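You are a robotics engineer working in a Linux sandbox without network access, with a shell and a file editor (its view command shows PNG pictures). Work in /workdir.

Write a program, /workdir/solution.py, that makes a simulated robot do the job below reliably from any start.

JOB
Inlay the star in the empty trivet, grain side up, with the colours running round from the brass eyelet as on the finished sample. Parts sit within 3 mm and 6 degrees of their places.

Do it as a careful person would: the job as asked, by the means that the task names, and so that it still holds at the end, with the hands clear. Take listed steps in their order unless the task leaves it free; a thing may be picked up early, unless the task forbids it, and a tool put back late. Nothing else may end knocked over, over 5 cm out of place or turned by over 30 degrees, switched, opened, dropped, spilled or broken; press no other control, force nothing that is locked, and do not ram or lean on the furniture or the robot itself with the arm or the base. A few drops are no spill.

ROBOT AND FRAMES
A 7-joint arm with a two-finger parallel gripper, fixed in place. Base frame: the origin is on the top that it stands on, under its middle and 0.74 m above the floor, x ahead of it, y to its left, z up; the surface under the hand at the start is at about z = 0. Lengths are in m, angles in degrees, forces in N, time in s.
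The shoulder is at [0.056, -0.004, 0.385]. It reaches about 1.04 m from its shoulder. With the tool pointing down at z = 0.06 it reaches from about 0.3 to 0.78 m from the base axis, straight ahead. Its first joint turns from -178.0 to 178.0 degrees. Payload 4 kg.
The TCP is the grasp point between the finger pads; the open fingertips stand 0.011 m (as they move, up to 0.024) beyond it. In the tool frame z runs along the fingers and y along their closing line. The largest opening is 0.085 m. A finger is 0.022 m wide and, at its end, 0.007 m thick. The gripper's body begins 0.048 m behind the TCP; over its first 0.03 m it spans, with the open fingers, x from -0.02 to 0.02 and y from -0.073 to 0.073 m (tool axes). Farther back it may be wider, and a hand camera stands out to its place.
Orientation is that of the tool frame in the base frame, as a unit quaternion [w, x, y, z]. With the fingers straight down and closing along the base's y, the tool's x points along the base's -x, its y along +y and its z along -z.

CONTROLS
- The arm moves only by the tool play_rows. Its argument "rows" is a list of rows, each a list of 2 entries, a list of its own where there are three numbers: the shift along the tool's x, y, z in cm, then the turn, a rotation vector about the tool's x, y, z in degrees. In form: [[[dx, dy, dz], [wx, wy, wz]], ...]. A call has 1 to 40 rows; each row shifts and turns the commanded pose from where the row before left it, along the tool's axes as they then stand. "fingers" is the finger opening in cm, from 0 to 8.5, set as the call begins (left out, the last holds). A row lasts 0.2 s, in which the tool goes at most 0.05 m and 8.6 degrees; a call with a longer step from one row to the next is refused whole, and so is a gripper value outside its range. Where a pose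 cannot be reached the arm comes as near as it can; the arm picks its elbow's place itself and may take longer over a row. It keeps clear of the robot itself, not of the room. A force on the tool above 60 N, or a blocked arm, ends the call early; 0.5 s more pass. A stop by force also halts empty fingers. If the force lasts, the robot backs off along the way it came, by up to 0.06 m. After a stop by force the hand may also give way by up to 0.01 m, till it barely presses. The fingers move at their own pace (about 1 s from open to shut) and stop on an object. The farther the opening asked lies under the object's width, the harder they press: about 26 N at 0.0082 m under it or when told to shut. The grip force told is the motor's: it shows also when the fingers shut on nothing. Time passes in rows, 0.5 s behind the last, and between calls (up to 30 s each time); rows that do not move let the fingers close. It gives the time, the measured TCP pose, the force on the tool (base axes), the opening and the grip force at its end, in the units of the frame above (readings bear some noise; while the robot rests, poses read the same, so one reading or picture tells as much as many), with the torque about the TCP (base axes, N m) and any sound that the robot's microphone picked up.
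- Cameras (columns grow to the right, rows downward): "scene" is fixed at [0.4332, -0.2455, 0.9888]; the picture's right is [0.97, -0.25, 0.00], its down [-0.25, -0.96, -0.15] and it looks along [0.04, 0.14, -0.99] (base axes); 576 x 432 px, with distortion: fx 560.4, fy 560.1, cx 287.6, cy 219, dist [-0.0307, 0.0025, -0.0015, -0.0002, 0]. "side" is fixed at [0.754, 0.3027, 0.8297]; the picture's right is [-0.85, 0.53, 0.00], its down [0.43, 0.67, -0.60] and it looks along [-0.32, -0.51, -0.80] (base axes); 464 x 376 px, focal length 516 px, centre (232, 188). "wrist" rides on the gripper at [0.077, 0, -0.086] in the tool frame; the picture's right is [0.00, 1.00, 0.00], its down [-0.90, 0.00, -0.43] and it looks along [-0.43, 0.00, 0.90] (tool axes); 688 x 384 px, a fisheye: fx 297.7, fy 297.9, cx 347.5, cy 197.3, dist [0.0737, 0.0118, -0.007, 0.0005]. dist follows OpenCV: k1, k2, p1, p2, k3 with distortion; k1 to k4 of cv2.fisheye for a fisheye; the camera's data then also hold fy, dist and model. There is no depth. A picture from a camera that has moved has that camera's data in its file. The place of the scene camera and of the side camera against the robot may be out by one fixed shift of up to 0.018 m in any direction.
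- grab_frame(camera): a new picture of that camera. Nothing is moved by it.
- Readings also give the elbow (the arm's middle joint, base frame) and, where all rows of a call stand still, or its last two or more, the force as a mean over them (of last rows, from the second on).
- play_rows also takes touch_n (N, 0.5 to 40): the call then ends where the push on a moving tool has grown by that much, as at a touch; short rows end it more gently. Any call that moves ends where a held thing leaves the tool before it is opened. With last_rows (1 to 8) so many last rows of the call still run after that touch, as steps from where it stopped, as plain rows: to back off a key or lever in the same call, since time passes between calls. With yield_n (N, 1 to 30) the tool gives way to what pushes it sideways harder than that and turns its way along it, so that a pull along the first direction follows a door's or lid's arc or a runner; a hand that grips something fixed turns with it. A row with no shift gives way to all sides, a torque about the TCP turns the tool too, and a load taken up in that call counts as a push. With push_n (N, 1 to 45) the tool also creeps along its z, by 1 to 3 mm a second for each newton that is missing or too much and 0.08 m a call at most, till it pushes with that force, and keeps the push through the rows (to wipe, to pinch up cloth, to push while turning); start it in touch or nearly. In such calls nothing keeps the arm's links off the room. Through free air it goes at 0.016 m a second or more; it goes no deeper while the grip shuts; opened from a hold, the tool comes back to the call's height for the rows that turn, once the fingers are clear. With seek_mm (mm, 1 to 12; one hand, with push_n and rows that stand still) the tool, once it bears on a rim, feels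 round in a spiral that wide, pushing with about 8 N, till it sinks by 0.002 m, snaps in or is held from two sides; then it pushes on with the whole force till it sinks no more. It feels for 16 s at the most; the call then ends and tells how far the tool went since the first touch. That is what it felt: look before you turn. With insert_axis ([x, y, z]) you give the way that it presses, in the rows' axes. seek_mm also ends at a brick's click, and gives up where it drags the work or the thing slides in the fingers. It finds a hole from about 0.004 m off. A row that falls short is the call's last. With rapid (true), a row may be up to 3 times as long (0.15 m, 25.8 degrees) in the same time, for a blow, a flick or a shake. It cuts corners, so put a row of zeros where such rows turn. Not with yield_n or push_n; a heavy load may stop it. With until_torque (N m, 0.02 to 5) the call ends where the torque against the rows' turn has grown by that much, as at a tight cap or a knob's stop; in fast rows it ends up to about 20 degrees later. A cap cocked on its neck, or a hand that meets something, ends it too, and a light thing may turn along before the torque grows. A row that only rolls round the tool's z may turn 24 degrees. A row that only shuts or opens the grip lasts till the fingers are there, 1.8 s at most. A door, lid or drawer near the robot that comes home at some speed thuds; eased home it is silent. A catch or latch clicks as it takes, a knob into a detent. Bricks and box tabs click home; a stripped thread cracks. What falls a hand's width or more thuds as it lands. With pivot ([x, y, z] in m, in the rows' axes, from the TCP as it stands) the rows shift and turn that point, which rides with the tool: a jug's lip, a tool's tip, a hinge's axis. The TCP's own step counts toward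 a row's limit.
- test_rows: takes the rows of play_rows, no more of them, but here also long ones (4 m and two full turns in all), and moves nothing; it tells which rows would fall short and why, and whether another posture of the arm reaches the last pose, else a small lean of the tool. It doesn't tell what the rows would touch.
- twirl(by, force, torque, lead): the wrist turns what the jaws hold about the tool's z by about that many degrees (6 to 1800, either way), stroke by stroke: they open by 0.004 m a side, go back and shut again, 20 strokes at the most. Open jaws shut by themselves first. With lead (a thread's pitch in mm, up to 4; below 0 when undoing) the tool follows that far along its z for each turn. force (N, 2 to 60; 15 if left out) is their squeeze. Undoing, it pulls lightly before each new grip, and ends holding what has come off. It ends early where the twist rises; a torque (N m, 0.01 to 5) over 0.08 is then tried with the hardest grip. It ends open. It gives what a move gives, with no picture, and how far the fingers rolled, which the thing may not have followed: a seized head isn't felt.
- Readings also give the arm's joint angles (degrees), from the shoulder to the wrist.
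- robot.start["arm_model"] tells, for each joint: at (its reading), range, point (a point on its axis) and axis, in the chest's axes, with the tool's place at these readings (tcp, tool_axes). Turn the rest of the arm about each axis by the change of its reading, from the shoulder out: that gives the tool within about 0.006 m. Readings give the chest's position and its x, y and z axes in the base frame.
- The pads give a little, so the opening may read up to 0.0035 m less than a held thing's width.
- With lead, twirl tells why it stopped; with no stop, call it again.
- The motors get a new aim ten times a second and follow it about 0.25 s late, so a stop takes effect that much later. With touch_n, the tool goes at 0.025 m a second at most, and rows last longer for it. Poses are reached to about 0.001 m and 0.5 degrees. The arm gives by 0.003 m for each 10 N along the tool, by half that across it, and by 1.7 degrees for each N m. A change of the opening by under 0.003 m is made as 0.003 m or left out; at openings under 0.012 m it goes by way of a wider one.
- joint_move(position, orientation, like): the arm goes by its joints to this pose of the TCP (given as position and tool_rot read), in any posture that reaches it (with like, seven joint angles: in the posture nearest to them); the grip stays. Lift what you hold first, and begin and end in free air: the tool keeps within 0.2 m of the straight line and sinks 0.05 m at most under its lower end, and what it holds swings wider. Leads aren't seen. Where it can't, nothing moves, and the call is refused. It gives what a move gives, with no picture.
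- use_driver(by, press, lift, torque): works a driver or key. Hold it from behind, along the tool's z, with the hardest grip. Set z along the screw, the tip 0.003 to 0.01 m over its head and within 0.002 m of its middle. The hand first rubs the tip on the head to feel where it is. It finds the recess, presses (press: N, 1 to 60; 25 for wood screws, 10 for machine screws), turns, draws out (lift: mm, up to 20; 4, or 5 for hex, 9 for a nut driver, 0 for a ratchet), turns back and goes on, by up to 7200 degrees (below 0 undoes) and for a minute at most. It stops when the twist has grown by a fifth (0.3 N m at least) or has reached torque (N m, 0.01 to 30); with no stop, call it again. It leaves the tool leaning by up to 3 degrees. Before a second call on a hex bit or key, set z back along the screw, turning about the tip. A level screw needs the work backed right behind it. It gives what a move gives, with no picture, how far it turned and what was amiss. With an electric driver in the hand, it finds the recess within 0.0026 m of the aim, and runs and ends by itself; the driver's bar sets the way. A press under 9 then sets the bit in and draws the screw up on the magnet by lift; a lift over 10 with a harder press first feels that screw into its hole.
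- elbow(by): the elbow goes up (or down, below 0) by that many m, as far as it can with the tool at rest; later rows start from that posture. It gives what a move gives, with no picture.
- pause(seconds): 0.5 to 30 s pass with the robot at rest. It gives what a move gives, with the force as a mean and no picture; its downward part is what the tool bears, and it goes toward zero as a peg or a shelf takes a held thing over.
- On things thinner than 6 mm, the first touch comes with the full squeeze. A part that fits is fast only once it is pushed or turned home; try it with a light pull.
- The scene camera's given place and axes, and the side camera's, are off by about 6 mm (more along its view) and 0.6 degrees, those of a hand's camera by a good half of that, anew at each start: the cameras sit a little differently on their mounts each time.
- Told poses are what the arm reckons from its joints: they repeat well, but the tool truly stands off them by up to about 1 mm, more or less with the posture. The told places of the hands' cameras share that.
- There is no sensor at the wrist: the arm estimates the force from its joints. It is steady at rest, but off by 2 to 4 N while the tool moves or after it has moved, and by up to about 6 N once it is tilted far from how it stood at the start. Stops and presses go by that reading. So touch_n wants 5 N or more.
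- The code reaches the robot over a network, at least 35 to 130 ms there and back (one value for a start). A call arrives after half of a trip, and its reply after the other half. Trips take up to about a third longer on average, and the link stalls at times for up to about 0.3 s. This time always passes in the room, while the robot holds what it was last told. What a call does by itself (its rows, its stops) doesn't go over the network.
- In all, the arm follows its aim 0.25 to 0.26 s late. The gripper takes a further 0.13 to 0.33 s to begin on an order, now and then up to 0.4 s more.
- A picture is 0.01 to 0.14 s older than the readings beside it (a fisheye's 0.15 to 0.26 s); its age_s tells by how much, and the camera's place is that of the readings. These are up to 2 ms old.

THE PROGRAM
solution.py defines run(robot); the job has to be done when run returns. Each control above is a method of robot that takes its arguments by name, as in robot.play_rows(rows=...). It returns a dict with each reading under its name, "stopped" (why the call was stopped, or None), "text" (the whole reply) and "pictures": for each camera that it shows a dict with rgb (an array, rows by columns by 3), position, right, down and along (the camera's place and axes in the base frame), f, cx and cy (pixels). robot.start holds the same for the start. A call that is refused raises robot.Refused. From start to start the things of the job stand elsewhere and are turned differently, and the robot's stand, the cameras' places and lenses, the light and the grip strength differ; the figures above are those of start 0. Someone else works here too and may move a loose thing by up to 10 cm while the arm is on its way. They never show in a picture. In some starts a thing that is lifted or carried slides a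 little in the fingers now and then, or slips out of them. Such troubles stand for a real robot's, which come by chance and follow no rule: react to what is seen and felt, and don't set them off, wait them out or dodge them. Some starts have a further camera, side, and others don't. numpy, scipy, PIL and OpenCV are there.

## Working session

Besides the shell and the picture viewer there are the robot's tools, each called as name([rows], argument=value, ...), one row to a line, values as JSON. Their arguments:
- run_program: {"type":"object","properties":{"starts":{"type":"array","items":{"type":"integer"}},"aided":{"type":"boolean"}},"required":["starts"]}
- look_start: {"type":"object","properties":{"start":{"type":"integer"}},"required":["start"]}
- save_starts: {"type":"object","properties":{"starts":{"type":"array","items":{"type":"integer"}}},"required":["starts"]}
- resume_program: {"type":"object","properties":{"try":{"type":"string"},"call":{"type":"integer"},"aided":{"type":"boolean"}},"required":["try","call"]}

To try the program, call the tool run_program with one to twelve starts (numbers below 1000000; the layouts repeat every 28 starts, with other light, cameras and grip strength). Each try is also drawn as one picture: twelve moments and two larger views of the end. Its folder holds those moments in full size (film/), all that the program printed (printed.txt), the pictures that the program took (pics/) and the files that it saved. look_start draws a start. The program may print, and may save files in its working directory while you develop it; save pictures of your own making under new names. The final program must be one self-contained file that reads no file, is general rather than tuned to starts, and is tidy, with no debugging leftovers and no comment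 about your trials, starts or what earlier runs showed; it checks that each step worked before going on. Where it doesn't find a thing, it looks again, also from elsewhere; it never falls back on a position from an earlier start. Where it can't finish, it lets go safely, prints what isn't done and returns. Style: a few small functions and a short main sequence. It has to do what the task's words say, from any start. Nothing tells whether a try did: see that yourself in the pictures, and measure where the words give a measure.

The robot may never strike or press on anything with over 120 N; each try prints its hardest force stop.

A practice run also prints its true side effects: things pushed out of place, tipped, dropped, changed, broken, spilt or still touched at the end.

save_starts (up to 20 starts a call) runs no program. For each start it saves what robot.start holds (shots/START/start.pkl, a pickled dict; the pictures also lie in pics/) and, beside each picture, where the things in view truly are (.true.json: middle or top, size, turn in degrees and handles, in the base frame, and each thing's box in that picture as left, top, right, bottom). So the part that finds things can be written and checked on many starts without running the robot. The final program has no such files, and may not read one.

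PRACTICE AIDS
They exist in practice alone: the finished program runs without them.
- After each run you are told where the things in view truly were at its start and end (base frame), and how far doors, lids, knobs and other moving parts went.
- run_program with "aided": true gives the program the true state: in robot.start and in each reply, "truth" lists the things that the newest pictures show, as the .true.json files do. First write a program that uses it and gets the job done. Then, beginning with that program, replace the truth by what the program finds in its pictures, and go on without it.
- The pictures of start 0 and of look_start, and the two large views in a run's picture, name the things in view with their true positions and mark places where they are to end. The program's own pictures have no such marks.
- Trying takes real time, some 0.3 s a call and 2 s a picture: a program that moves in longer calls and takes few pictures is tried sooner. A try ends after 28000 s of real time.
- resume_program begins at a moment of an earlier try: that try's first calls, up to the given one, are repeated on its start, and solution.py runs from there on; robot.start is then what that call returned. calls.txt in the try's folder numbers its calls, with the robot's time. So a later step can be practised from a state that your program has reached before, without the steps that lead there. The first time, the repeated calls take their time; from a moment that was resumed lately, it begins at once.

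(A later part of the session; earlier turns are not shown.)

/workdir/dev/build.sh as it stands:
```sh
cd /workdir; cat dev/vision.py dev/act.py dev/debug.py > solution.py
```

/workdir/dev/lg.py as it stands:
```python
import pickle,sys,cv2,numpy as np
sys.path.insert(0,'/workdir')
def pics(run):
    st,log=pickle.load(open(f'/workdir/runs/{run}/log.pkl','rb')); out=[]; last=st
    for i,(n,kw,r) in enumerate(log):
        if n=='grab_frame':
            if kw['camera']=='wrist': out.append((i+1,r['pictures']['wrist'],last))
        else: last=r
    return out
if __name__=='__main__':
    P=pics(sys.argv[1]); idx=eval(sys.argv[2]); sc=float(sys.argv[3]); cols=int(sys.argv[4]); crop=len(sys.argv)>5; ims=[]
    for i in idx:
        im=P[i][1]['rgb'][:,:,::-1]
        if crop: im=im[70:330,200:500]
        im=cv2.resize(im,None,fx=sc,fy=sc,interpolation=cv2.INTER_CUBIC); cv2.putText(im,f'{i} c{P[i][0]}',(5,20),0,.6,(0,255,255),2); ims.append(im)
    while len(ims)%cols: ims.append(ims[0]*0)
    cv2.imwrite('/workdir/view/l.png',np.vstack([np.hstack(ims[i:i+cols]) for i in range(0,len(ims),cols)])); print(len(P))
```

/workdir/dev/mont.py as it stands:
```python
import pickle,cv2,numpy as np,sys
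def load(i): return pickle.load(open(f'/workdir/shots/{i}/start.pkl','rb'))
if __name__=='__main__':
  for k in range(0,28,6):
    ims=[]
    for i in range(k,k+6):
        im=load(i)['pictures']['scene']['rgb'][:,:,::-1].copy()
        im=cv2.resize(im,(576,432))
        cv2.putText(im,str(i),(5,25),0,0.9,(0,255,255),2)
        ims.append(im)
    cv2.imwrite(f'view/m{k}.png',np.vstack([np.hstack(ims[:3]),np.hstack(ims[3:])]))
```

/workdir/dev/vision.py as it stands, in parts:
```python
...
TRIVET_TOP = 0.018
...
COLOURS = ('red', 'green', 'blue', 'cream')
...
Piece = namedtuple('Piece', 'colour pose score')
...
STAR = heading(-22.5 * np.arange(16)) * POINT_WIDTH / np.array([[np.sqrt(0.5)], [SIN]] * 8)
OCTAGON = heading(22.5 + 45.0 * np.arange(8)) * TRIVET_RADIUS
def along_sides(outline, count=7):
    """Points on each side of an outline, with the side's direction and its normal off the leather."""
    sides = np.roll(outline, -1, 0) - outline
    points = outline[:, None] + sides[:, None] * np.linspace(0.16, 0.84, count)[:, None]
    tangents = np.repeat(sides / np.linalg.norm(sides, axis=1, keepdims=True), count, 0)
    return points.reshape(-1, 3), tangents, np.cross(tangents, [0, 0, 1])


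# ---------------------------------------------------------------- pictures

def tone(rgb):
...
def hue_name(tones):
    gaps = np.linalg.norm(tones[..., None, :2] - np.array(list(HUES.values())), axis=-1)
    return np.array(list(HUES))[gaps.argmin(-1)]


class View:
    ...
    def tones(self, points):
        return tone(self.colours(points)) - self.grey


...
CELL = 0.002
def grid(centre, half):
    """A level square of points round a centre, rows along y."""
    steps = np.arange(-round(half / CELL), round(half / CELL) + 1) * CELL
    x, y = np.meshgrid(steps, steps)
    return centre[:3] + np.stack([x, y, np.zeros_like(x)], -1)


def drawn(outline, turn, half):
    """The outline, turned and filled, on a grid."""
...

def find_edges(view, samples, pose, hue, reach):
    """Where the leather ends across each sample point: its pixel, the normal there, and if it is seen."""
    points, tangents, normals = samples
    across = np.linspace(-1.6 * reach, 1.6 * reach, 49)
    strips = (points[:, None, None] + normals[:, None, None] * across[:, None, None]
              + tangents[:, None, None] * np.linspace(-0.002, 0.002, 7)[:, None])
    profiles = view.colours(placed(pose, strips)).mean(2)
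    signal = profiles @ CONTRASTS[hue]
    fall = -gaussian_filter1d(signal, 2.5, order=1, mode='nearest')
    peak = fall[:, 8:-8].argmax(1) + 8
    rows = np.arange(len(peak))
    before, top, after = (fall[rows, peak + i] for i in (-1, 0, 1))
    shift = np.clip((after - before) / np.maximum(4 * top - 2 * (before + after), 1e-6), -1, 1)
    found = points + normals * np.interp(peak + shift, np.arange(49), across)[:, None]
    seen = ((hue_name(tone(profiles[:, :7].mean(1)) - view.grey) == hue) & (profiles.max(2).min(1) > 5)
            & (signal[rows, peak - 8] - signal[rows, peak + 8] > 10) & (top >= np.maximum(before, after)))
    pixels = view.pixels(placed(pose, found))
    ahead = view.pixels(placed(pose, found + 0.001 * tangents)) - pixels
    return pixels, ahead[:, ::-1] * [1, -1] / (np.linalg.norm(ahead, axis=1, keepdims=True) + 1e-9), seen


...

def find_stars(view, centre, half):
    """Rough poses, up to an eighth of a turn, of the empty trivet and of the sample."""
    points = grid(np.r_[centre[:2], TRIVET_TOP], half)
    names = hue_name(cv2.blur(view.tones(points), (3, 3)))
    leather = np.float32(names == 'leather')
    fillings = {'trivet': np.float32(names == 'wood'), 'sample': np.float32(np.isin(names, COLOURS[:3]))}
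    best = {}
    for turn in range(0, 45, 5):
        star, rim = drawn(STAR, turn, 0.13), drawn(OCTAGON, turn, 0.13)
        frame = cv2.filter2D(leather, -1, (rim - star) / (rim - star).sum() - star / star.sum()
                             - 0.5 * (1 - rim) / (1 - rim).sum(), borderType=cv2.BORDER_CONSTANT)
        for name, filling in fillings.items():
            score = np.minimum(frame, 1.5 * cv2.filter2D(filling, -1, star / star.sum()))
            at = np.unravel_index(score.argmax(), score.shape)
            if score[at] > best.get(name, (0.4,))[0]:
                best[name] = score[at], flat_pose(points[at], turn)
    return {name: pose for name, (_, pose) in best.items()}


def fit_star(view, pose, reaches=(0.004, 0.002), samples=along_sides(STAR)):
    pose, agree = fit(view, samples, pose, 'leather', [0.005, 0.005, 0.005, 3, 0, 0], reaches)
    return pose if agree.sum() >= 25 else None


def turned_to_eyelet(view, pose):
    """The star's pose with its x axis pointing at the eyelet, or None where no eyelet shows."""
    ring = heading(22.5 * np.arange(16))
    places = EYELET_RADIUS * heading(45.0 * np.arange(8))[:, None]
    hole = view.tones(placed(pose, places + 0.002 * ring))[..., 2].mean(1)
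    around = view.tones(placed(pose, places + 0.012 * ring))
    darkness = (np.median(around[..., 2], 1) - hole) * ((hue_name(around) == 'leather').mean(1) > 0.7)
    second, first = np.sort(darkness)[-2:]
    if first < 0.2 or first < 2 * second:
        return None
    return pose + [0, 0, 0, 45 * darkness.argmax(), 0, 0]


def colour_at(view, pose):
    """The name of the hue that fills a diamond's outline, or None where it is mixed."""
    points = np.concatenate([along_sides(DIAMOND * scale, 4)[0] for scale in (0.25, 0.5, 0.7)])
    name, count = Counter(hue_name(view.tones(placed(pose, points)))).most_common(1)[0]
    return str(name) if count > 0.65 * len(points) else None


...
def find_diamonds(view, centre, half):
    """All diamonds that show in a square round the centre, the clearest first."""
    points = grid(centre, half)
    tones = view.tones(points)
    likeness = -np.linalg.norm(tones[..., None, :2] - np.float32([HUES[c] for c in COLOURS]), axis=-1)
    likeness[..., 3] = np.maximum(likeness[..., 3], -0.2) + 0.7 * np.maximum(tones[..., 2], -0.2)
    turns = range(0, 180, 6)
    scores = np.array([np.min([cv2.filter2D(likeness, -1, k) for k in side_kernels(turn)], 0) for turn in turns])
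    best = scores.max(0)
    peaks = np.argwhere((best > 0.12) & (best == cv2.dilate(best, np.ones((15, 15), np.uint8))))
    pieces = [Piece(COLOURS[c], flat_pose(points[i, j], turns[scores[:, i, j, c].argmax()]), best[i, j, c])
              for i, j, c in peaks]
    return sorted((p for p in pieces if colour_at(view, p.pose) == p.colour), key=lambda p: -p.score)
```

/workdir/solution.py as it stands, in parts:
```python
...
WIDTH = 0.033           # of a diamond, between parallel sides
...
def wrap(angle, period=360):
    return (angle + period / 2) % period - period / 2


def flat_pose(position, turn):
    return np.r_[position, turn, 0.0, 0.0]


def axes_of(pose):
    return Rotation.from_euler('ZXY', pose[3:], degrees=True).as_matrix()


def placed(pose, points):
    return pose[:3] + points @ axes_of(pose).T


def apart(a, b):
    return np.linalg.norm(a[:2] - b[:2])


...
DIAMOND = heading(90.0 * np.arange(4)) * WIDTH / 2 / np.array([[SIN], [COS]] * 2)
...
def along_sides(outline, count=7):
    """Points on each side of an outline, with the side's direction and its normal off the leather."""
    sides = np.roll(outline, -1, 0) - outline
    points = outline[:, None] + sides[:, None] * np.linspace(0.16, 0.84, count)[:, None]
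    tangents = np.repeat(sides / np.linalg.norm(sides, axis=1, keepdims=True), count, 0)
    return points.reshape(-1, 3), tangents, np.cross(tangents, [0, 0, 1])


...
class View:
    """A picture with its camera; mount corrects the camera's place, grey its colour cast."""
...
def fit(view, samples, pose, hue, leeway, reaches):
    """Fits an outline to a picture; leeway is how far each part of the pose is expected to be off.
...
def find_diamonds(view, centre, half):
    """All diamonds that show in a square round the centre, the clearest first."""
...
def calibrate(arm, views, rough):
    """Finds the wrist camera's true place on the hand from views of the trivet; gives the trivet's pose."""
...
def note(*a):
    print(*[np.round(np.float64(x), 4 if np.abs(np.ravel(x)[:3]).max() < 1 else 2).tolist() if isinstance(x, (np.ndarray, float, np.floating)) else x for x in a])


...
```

```bash
cd /workdir/dev && cat > an6.py <<'E'
from lg import *
import solution as S
from solution import *
def fd(view,colour,pose,leeway,outline,d,reaches=(0.004,0.002)):
    points,tangents,normals=along_sides(outline,9)
    tc=(view.position-placed(pose,points))@axes_of(pose)
    facing=(tc*normals).sum(1)/tc[:,2]>0.1
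    pose,ag=fit(view,(points-facing[:,None]*[0,0,d],tangents,normals),pose,colour,leeway,reaches)
    return pose,ag.reshape(4,-1).sum(1)
class A: pass
P=pics('007_start0')
a=A(); V=[View(p[1]) for p in P[:5]]; a.grey=V[0].grey; V=[View(p[1],grey=a.grey) for p in P[:5]]
T=calibrate(a,V,np.array([.435,-.18,.018])); note(T)
for i,col,pose in [(16,'blue',[395.06, -162.98, 27.27, 157.6]),(19,'blue',[392.55, -163.52, 26.97, 156.5]),(23,'cream',[418.69, -220.53, 26.38,247.6]),(24,'cream',[415.79, -221.94, 26.38, 249.0]),(28,'blue',[476.57, -197.12, 27.31, -22.4]),(29,'blue',[476.56, -196.23, 26.81, -24.0])]:
    v=View(P[i][1],a.mount,a.grey); pose=flat_pose(np.array(pose[:3])/1000,pose[3])
    r=P[i][2]; w,x,y,z=r['tool_rot']; ax=Rotation.from_quat([x,y,z,w]).as_matrix(); yaw=np.degrees(np.arctan2(-ax[0,1],ax[1,1]))
    sk=22.5*np.sign(wrap(yaw-pose[3],180)); n=r['finger_gap']/(WIDTH+.0005)
    out=DIAMOND@axes_of(flat_pose([0,0,0],sk))*[n**-.5,n,1]; pose[3]=yaw
    for d in (0.001,0.002,0.003):
        p,ag=fd(v,col,pose,[.004,.001,0,2,0,6],out,d); note(i,col,d,'off',(p[:3]-r['position'])@ax*1000,wrap(p[3]-yaw),p[5],ag)
for run in ('006_start0','007_start0'):
  P=pics(run)
  a=A(); V=[View(p[1]) for p in P[:5]]; a.grey=V[0].grey; V=[View(p[1],grey=a.grey) for p in P[:5]]
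  T=calibrate(a,V,np.array([.435,-.18,.018]))
  for i,(c,p,r) in enumerate(P):
    if r['finger_gap']<0.044 or r['finger_gap']>0.06: continue
    v=View(p,a.mount,a.grey); D=[d for d in find_diamonds(v,np.r_[r['position'][:2],.019],.07) if apart(d.pose,np.array(r['position']))<.02]
    if D:
      for d in (0.001,0.002,0.003):
        q,ag=fd(v,D[0].colour,D[0].pose*[1,1,0,1,1,1]+[0,0,.0189,0,0,0],[.004,.004,0,4,4,4],DIAMOND,d,(.005,.003,.002)); note(i,r['position'][2],D[0].colour,d,q*[1e3,1e3,1e3,1,1,1],ag)
E
python3 an6.py | grep -v sighting
```

```text
mount [0.45, 1.98, -5.53] [-0.0461, 0.2396, 0.047] res 0.1793 grey [0.0, 0.01, 5.1]
[0.4345, -0.1801, 0.018, 135.0893, 0.0, 0.0]
16 blue 0.001 off [0.75, -0.1, 20.23] -0.205 0.1803 [9.0, 9.0, 9.0, 9.0]
16 blue 0.002 off [0.46, -0.13, 20.23] -0.2057 0.8421 [9.0, 9.0, 9.0, 9.0]
16 blue 0.003 off [0.15, -0.16, 20.23] -0.2015 1.54 [9.0, 9.0, 8.0, 9.0]
19 blue 0.001 off [0.7, 0.05, 20.23] -0.251 -0.265 [9.0, 9.0, 8.0, 9.0]
19 blue 0.002 off [0.34, 0.01, 20.23] -0.2445 0.5575 [9.0, 9.0, 7.0, 9.0]
19 blue 0.003 off [-0.03, -0.03, 20.23] -0.2326 1.4 [9.0, 9.0, 7.0, 9.0]
23 cream 0.001 off [1.84, 0.08, 20.73] 0.667 -2.1 [8.0, 9.0, 9.0, 8.0]
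23 cream 0.002 off [1.49, 0.11, 20.73] 0.6511 -1.35 [8.0, 9.0, 9.0, 9.0]
23 cream 0.003 off [1.13, 0.15, 20.73] 0.6331 -0.5669 [9.0, 9.0, 9.0, 9.0]
24 cream 0.001 off [2.01, -0.13, 20.74] 0.6475 -2.02 [8.0, 9.0, 9.0, 9.0]
24 cream 0.002 off [1.67, -0.09, 20.73] 0.6315 -1.27 [8.0, 9.0, 9.0, 9.0]
24 cream 0.003 off [1.32, -0.06, 20.73] 0.6199 -0.4916 [8.0, 9.0, 9.0, 9.0]
28 blue 0.001 off [0.0, -0.02, 20.59] -0.2606 -1.13 [9.0, 9.0, 9.0, 9.0]
28 blue 0.002 off [-0.34, -0.06, 20.59] -0.2657 -0.41 [9.0, 9.0, 9.0, 9.0]
28 blue 0.003 off [-0.71, -0.11, 20.59] -0.2755 0.3684 [9.0, 9.0, 9.0, 8.0]
29 blue 0.001 off [0.2, 0.08, 20.59] -0.1934 -1.02 [9.0, 9.0, 9.0, 9.0]
29 blue 0.002 off [-0.15, 0.05, 20.59] -0.1979 -0.3024 [9.0, 9.0, 9.0, 9.0]
29 blue 0.003 off [-0.5, 0.01, 20.59] -0.2009 0.4567 [9.0, 9.0, 9.0, 9.0]
mount [0.42, 2.0, -5.63] [-0.0478, 0.2377, 0.0411] res 0.1597 grey [0.0, 0.01, 5.11]
6 0.0923 blue 0.001 [537.58, -357.27, 18.9, 22.18, 3.69, 1.41] [9.0, 9.0, 9.0, 9.0]
6 0.0923 blue 0.002 [537.38, -357.27, 18.9, 22.21, 2.55, 0.94] [9.0, 9.0, 9.0, 9.0]
6 0.0923 blue 0.003 [537.14, -357.27, 18.9, 22.23, 1.28, 0.37] [9.0, 9.0, 9.0, 9.0]
7 0.0528 blue 0.001 [538.17, -357.15, 18.9, 22.24, 3.61, 1.87] [9.0, 9.0, 9.0, 9.0]
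7 0.0528 blue 0.002 [537.9, -357.15, 18.9, 22.27, 2.5, 1.37] [9.0, 9.0, 9.0, 9.0]
7 0.0528 blue 0.003 [537.59, -357.15, 18.9, 22.29, 1.29, 0.82] [9.0, 9.0, 9.0, 9.0]
8 0.0933 green 0.001 [587.72, -93.36, 18.9, 112.78, -2.42, -0.03] [9.0, 9.0, 9.0, 9.0]
8 0.0933 green 0.002 [587.72, -93.17, 18.9, 112.78, -1.39, 0.45] [9.0, 9.0, 9.0, 9.0]
8 0.0933 green 0.003 [587.71, -92.92, 18.9, 112.78, -0.16, 0.99] [9.0, 9.0, 9.0, 9.0]
9 0.0523 green 0.001 [588.01, -93.83, 18.9, 112.77, -3.62, -0.41] [9.0, 9.0, 9.0, 9.0]
9 0.0523 green 0.002 [588.0, -93.55, 18.9, 112.79, -2.46, 0.04] [9.0, 9.0, 9.0, 9.0]
9 0.0523 green 0.003 [588.0, -93.23, 18.9, 112.8, -1.17, 0.56] [9.0, 9.0, 9.0, 9.0]
11 0.0939 cream 0.001 [516.71, -22.22, 18.9, 113.53, 3.14, -0.0] [9.0, 0.0, 1.0, 9.0]
11 0.0939 cream 0.002 [516.56, -22.12, 18.9, 113.45, 2.05, 0.33] [9.0, 0.0, 1.0, 9.0]
11 0.0939 cream 0.003 [516.46, -22.05, 18.9, 113.4, 1.39, 0.56] [9.0, 0.0, 2.0, 9.0]
12 0.0938 red 0.001 [604.59, -290.67, 18.9, 22.49, 0.84, -0.42] [9.0, 9.0, 9.0, 9.0]
12 0.0938 red 0.002 [604.39, -290.86, 18.9, 22.51, 2.2, -0.96] [9.0, 9.0, 9.0, 9.0]
12 0.0938 red 0.003 [604.15, -291.09, 18.9, 22.56, 3.63, -1.59] [9.0, 9.0, 9.0, 9.0]
13 0.0517 red 0.001 [604.48, -290.65, 18.9, 22.46, 0.79, -0.59] [9.0, 9.0, 9.0, 9.0]
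13 0.0517 red 0.002 [604.24, -290.89, 18.9, 22.49, 2.02, -1.14] [9.0, 9.0, 9.0, 9.0]
13 0.0517 red 0.003 [603.97, -291.16, 18.9, 22.54, 3.34, -1.73] [9.0, 9.0, 9.0, 9.0]
14 0.094 blue 0.001 [634.36, -46.24, 18.9, 113.07, 3.34, -0.22] [9.0, 9.0, 9.0, 9.0]
14 0.094 blue 0.002 [634.26, -46.13, 18.9, 113.05, 2.4, 0.19] [9.0, 9.0, 9.0, 9.0]
14 0.094 blue 0.003 [634.12, -46.0, 18.9, 113.04, 1.31, 0.7] [9.0, 9.0, 9.0, 9.0]
15 0.0531 blue 0.001 [634.87, -46.63, 18.9, 113.11, 2.6, -1.25] [9.0, 9.0, 8.0, 9.0]
15 0.0531 blue 0.002 [634.68, -46.44, 18.9, 113.09, 1.47, -0.76] [9.0, 9.0, 8.0, 9.0]
15 0.0531 blue 0.003 [634.45, -46.21, 18.9, 113.08, 0.27, -0.21] [9.0, 9.0, 8.0, 9.0]
16 0.0931 green 0.001 [739.55, -157.42, 18.9, 22.45, 2.56, 0.71] [9.0, 9.0, 9.0, 9.0]
16 0.0931 green 0.002 [739.71, -157.26, 18.9, 22.47, 1.29, 1.22] [9.0, 9.0, 9.0, 9.0]
16 0.0931 green 0.003 [739.91, -157.06, 18.9, 22.52, -0.1, 1.83] [9.0, 9.0, 9.0, 9.0]
17 0.0508 green 0.001 [739.28, -157.52, 18.9, 22.55, 3.35, 0.12] [9.0, 9.0, 9.0, 9.0]
17 0.0508 green 0.002 [739.47, -157.32, 18.9, 22.54, 2.2, 0.58] [9.0, 9.0, 9.0, 9.0]
17 0.0508 green 0.003 [739.7, -157.09, 18.9, 22.55, 0.93, 1.09] [9.0, 9.0, 9.0, 9.0]
18 0.0946 cream 0.001 [672.15, -224.19, 18.9, 21.97, 4.36, -4.6] [9.0, 9.0, 9.0, 9.0]
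18 0.0946 cream 0.002 [672.26, -224.1, 18.9, 21.89, 3.43, -4.17] [9.0, 9.0, 9.0, 9.0]
18 0.0946 cream 0.003 [672.4, -223.97, 18.9, 21.81, 2.43, -3.64] [9.0, 9.0, 9.0, 9.0]
19 0.063 cream 0.001 [672.11, -224.66, 18.9, 21.97, 5.18, -2.73] [9.0, 9.0, 8.0, 9.0]
19 0.063 cream 0.002 [672.27, -224.52, 18.9, 21.92, 4.22, -2.28] [9.0, 9.0, 8.0, 9.0]
19 0.063 cream 0.003 [672.46, -224.34, 18.9, 21.86, 3.16, -1.77] [9.0, 9.0, 7.0, 9.0]
20 0.094 red 0.001 [563.35, 24.21, 18.9, 112.97, 1.39, -0.28] [9.0, 9.0, 9.0, 9.0]
20 0.094 red 0.002 [563.18, 24.38, 18.9, 112.98, 0.26, 0.3] [9.0, 9.0, 9.0, 9.0]
20 0.094 red 0.003 [562.98, 24.59, 18.9, 113.01, -0.95, 0.98] [9.0, 9.0, 9.0, 9.0]
21 0.0525 red 0.001 [563.37, 23.66, 18.9, 113.15, 2.08, -0.48] [9.0, 9.0, 9.0, 9.0]
21 0.0525 red 0.002 [563.16, 23.87, 18.9, 113.13, 0.82, -0.01] [9.0, 9.0, 9.0, 9.0]
21 0.0525 red 0.003 [562.92, 24.11, 18.9, 113.14, -0.5, 0.52] [9.0, 9.0, 9.0, 9.0]
mount [0.45, 1.98, -5.53] [-0.0461, 0.2396, 0.047] res 0.1793 grey [0.0, 0.01, 5.1]
14 0.0953 blue 0.001 [537.06, -357.18, 18.9, 22.26, -1.5, 0.49] [9.0, 9.0, 9.0, 9.0]
14 0.0953 blue 0.002 [536.89, -357.34, 18.9, 22.26, -0.3, -0.05] [9.0, 9.0, 9.0, 9.0]
14 0.0953 blue 0.003 [536.68, -357.54, 18.9, 22.28, 1.01, -0.68] [9.0, 9.0, 9.0, 9.0]
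15 0.0472 blue 0.001 [536.91, -357.0, 18.9, 22.38, -0.39, 0.18] [9.0, 9.0, 9.0, 9.0]
15 0.0472 blue 0.002 [536.68, -357.22, 18.9, 22.39, 0.81, -0.29] [9.0, 9.0, 9.0, 9.0]
15 0.0472 blue 0.003 [536.43, -357.47, 18.9, 22.41, 2.09, -0.82] [8.0, 9.0, 9.0, 9.0]
21 0.0968 cream 0.001 [516.51, -23.45, 18.9, 113.31, -3.86, -3.61] [9.0, 9.0, 9.0, 9.0]
21 0.0968 cream 0.002 [516.5, -23.28, 18.9, 113.37, -2.95, -3.14] [9.0, 9.0, 9.0, 9.0]
21 0.0968 cream 0.003 [516.48, -23.07, 18.9, 113.43, -1.92, -2.57] [9.0, 9.0, 9.0, 9.0]
22 0.0469 cream 0.001 [516.77, -23.71, 18.9, 113.18, -5.35, -2.45] [9.0, 9.0, 9.0, 9.0]
22 0.0469 cream 0.002 [516.77, -23.46, 18.9, 113.24, -4.29, -2.02] [9.0, 9.0, 9.0, 9.0]
22 0.0469 cream 0.003 [516.76, -23.17, 18.9, 113.28, -3.17, -1.52] [9.0, 9.0, 9.0, 9.0]
26 0.0974 blue 0.001 [634.35, -46.09, 18.9, 113.1, 2.24, -0.82] [9.0, 9.0, 9.0, 9.0]
26 0.0974 blue 0.002 [634.25, -45.98, 18.9, 113.07, 1.37, -0.39] [9.0, 9.0, 9.0, 9.0]
26 0.0974 blue 0.003 [634.12, -45.85, 18.9, 113.05, 0.36, 0.13] [9.0, 9.0, 9.0, 9.0]
27 0.0472 blue 0.001 [634.53, -46.44, 18.9, 113.09, 3.73, -1.1] [9.0, 9.0, 9.0, 9.0]
27 0.0472 blue 0.002 [634.33, -46.24, 18.9, 113.06, 2.56, -0.66] [9.0, 9.0, 9.0, 9.0]
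27 0.0472 blue 0.003 [634.11, -46.02, 18.9, 113.03, 1.29, -0.19] [9.0, 9.0, 9.0, 9.0]
31 0.0971 cream 0.001 [672.04, -223.63, 18.9, 21.99, 4.43, -2.83] [9.0, 9.0, 9.0, 9.0]
31 0.0971 cream 0.002 [672.18, -223.51, 18.9, 21.94, 3.49, -2.34] [9.0, 9.0, 9.0, 9.0]
31 0.0971 cream 0.003 [672.34, -223.36, 18.9, 21.89, 2.49, -1.76] [9.0, 9.0, 9.0, 9.0]
```

```bash
cd /workdir/dev && cp vision.py vision_old.py && cp act.py act_old.py && python3 - <<'E'
s=open('vision.py').read()
a=s.index('def find_stars'); b=s.index('def fit_star')
s=s[:a]+'''def find_stars(view, centre, half):
    """Rough poses, up to an eighth of a turn, of the trivets in a square round the centre."""
    points = grid(np.r_[centre[:2], TRIVET_TOP], half)
    names = hue_name(cv2.blur(view.tones(points), (3, 3)))
    leather, filling = np.float32(names == 'leather'), np.float32(np.isin(names, ('wood', *COLOURS)))
    turns, scores = range(0, 45, 5), []
    for turn in turns:
        star, rim = drawn(STAR, turn, 0.13), drawn(OCTAGON, turn, 0.13)
        frame = (rim - star) / (rim - star).sum() - star / star.sum() - 0.5 * (1 - rim) / (1 - rim).sum()
        scores.append(np.minimum(cv2.filter2D(leather, -1, frame, borderType=cv2.BORDER_CONSTANT),
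                                 1.5 * cv2.filter2D(filling, -1, star / star.sum())))
    best, turn = np.max(scores, 0), np.argmax(scores, 0)
    return [flat_pose(points[i, j], turns[turn[i, j]]) for i, j in peaks(best, 0.4, 0.2)]


'''+s[b:]
s=s.replace('''def find_edges(''','''def peaks(scores, least, size):
    """Indices of the scores on a grid that are the highest in a square of this size round them."""
    square = np.ones((round(size / CELL) | 1,) * 2, np.uint8)
    return np.argwhere((scores > least) & (scores == cv2.dilate(scores, square)))


def find_edges(''')
a=s.index('def fit_star'); b=s.index('def turned_to_eyelet')
s=s[:a]+'''def fit_star(view, pose, reaches=(0.004, 0.002)):
    pose, agree = fit(view, STAR_SIDES, pose, 'leather', [0.005, 0.005, 0.005, 3, 0, 0], reaches)
    return pose if agree.sum() >= 25 else None


'''+s[b:]
s=s.replace('''    return points.reshape(-1, 3), tangents, np.cross(tangents, [0, 0, 1])
''','''    return points.reshape(-1, 3), tangents, np.cross(tangents, [0, 0, 1])


STAR_SIDES = along_sides(STAR)
''')
s=s.replace('''def colour_at(view, pose):''','''def sight_stars(view, centre, half):
    """Exact poses of the trivets whose star and eyelet show clearly."""
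    poses = (fit_star(view, pose, (0.006, 0.004, 0.002)) for pose in find_stars(view, centre, half))
    poses = (turned_to_eyelet(view, pose) for pose in poses if pose is not None)
    return [pose for pose in poses if pose is not None]


def colour_at(view, pose):''')
a=s.index('    best = scores.max(0)\n    peaks')
s=s[:a]+'''    best = scores.max(0)
    pieces = [Piece(COLOURS[c], flat_pose(points[i, j], turns[scores[:, i, j, c].argmax()]), best[i, j, c])
              for i, j, c in peaks(best, 0.12, 0.03)]
    return sorted((p for p in pieces if colour_at(view, p.pose) == p.colour), key=lambda p: -p.score)


def fit_diamond(view, colour, pose, leeway, reaches=(0.005, 0.003, 0.002), outline=DIAMOND, wall=0.002):
    """The pose of a diamond's top, or None; a side that faces the camera shows this much of its wall."""
    points, tangents, normals = along_sides(outline, 9)
    to_camera = (view.position - placed(pose, points)) @ axes_of(pose)
    points[:, 2] -= wall * ((to_camera * normals).sum(1) > 0.1 * to_camera[:, 2])
    pose, agree = fit(view, (points, tangents, normals), pose, colour, leeway, reaches)
    note('   fit', colour, pose * [1000, 1000, 1000, 1, 1, 1], agree.reshape(4, -1).sum(1))
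    return pose if (agree.reshape(4, -1).sum(1) >= 3).sum() >= 3 else None
'''
open('vision.py','w').write(s)
E
cat t_find.py; cat stats.py | head -40
```

```text
from vision import *
from stats import truth
import sys,time
for i in range(int(sys.argv[1]),int(sys.argv[2])):
    s,th=truth(i); th=th+truth(i%28)[1]+(truth(i+28)[1] if i<12 else [])
    D=np.unique([t['centre'] for t in th if 'diamond' in t['name']],axis=0); tv=[t for t in th if 'trivet' in t['name']]
    for c,p in s['pictures'].items():
        t0=time.time(); v=View(p); st=find_stars(v,np.array([.45,.05]),.62); o=f'{i} {c:5s}'
        for n,q in st.items():
            if n=='sample': q[2]=SAMPLE_TOP
            f=fit_star(v,q,(.006,.004)); e=None if f is None else turned_to_eyelet(v,f)
            if n=='trivet': o+=f' T {apart(q,np.array(tv[0]["centre"]))*1000 if tv else -1:.0f} '+('nofit' if f is None else 'noeye' if e is None else f'{e[3]:.0f}')
            else: o+=' S '+('nofit' if f is None else 'noeye' if e is None else ''.join((x or '?')[0] if x!='grey' else 'y' for x in read_star(v,e)))
        P=find_diamonds(v,np.r_[D.mean(0)[:2]-[.05,0],.019],.42)
        good=[p for p in P if np.linalg.norm(D[:,:2]-p.pose[:2],axis=1).min()<.025]
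        bad=[(p.colour,round(float(p.score),2),p.pose[:2].round(2).tolist()) for p in P if not any(p is g for g in good) and not('sample' in st and apart(p.pose,st['sample'])<.1)]
        print(o,'D',len(good),[round(float(p.score),2) for p in good if p.colour=='cream'],bad or '')
from geo import *
import json
from mont import load
def truth(i):
    s=load(i); th={}
    for c in s['pictures']:
        for t in json.load(open(f'/workdir/shots/{i}/pics/000_{c}.true.json'))['things']: th[(t['name'],tuple(t['centre']))]=t
    return s,list(th.values())
if __name__=='__main__':
  ims=[]
  for i in range(18,30):
    im=load(i)['pictures']['scene']['rgb'][:,:,::-1].copy(); im=cv2.resize(im,(400,300)); cv2.putText(im,str(i),(5,25),0,0.9,(0,255,255),2); ims.append(im)
  cv2.imwrite('view/c.png',np.vstack([np.hstack(ims[k:k+4]) for k in (0,4,8)]))
  for i in range(40):
    s,th=truth(i)
    D=np.array([t['centre'][:2] for t in th if 'diamond' in t['name']])
    lf=[t for t in th if t['name']=='leaflet']; cl=cs=None
    if lf:
        a=np.radians(lf[0]['yaw']); R=np.array([[np.cos(a),np.sin(a)],[-np.sin(a),np.cos(a)]])
        f=lambda P:np.linalg.norm(np.maximum(abs((P-lf[0]['centre'][:2])@R.T)-[.21,.0965],0),axis=1).min().round(3)
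        cl=f(D); cs=f(np.array([s['position'][:2]]))
    w=s['pictures']['wrist']
    print(i,'rmax',np.linalg.norm(D,axis=1).max().round(3),'leaflet',cl,cs,'z0',s['position'][2],s['joint angles'][2::2],w['rgb'].shape[:2],w['f'],len(s['pictures']),end='\n')
```

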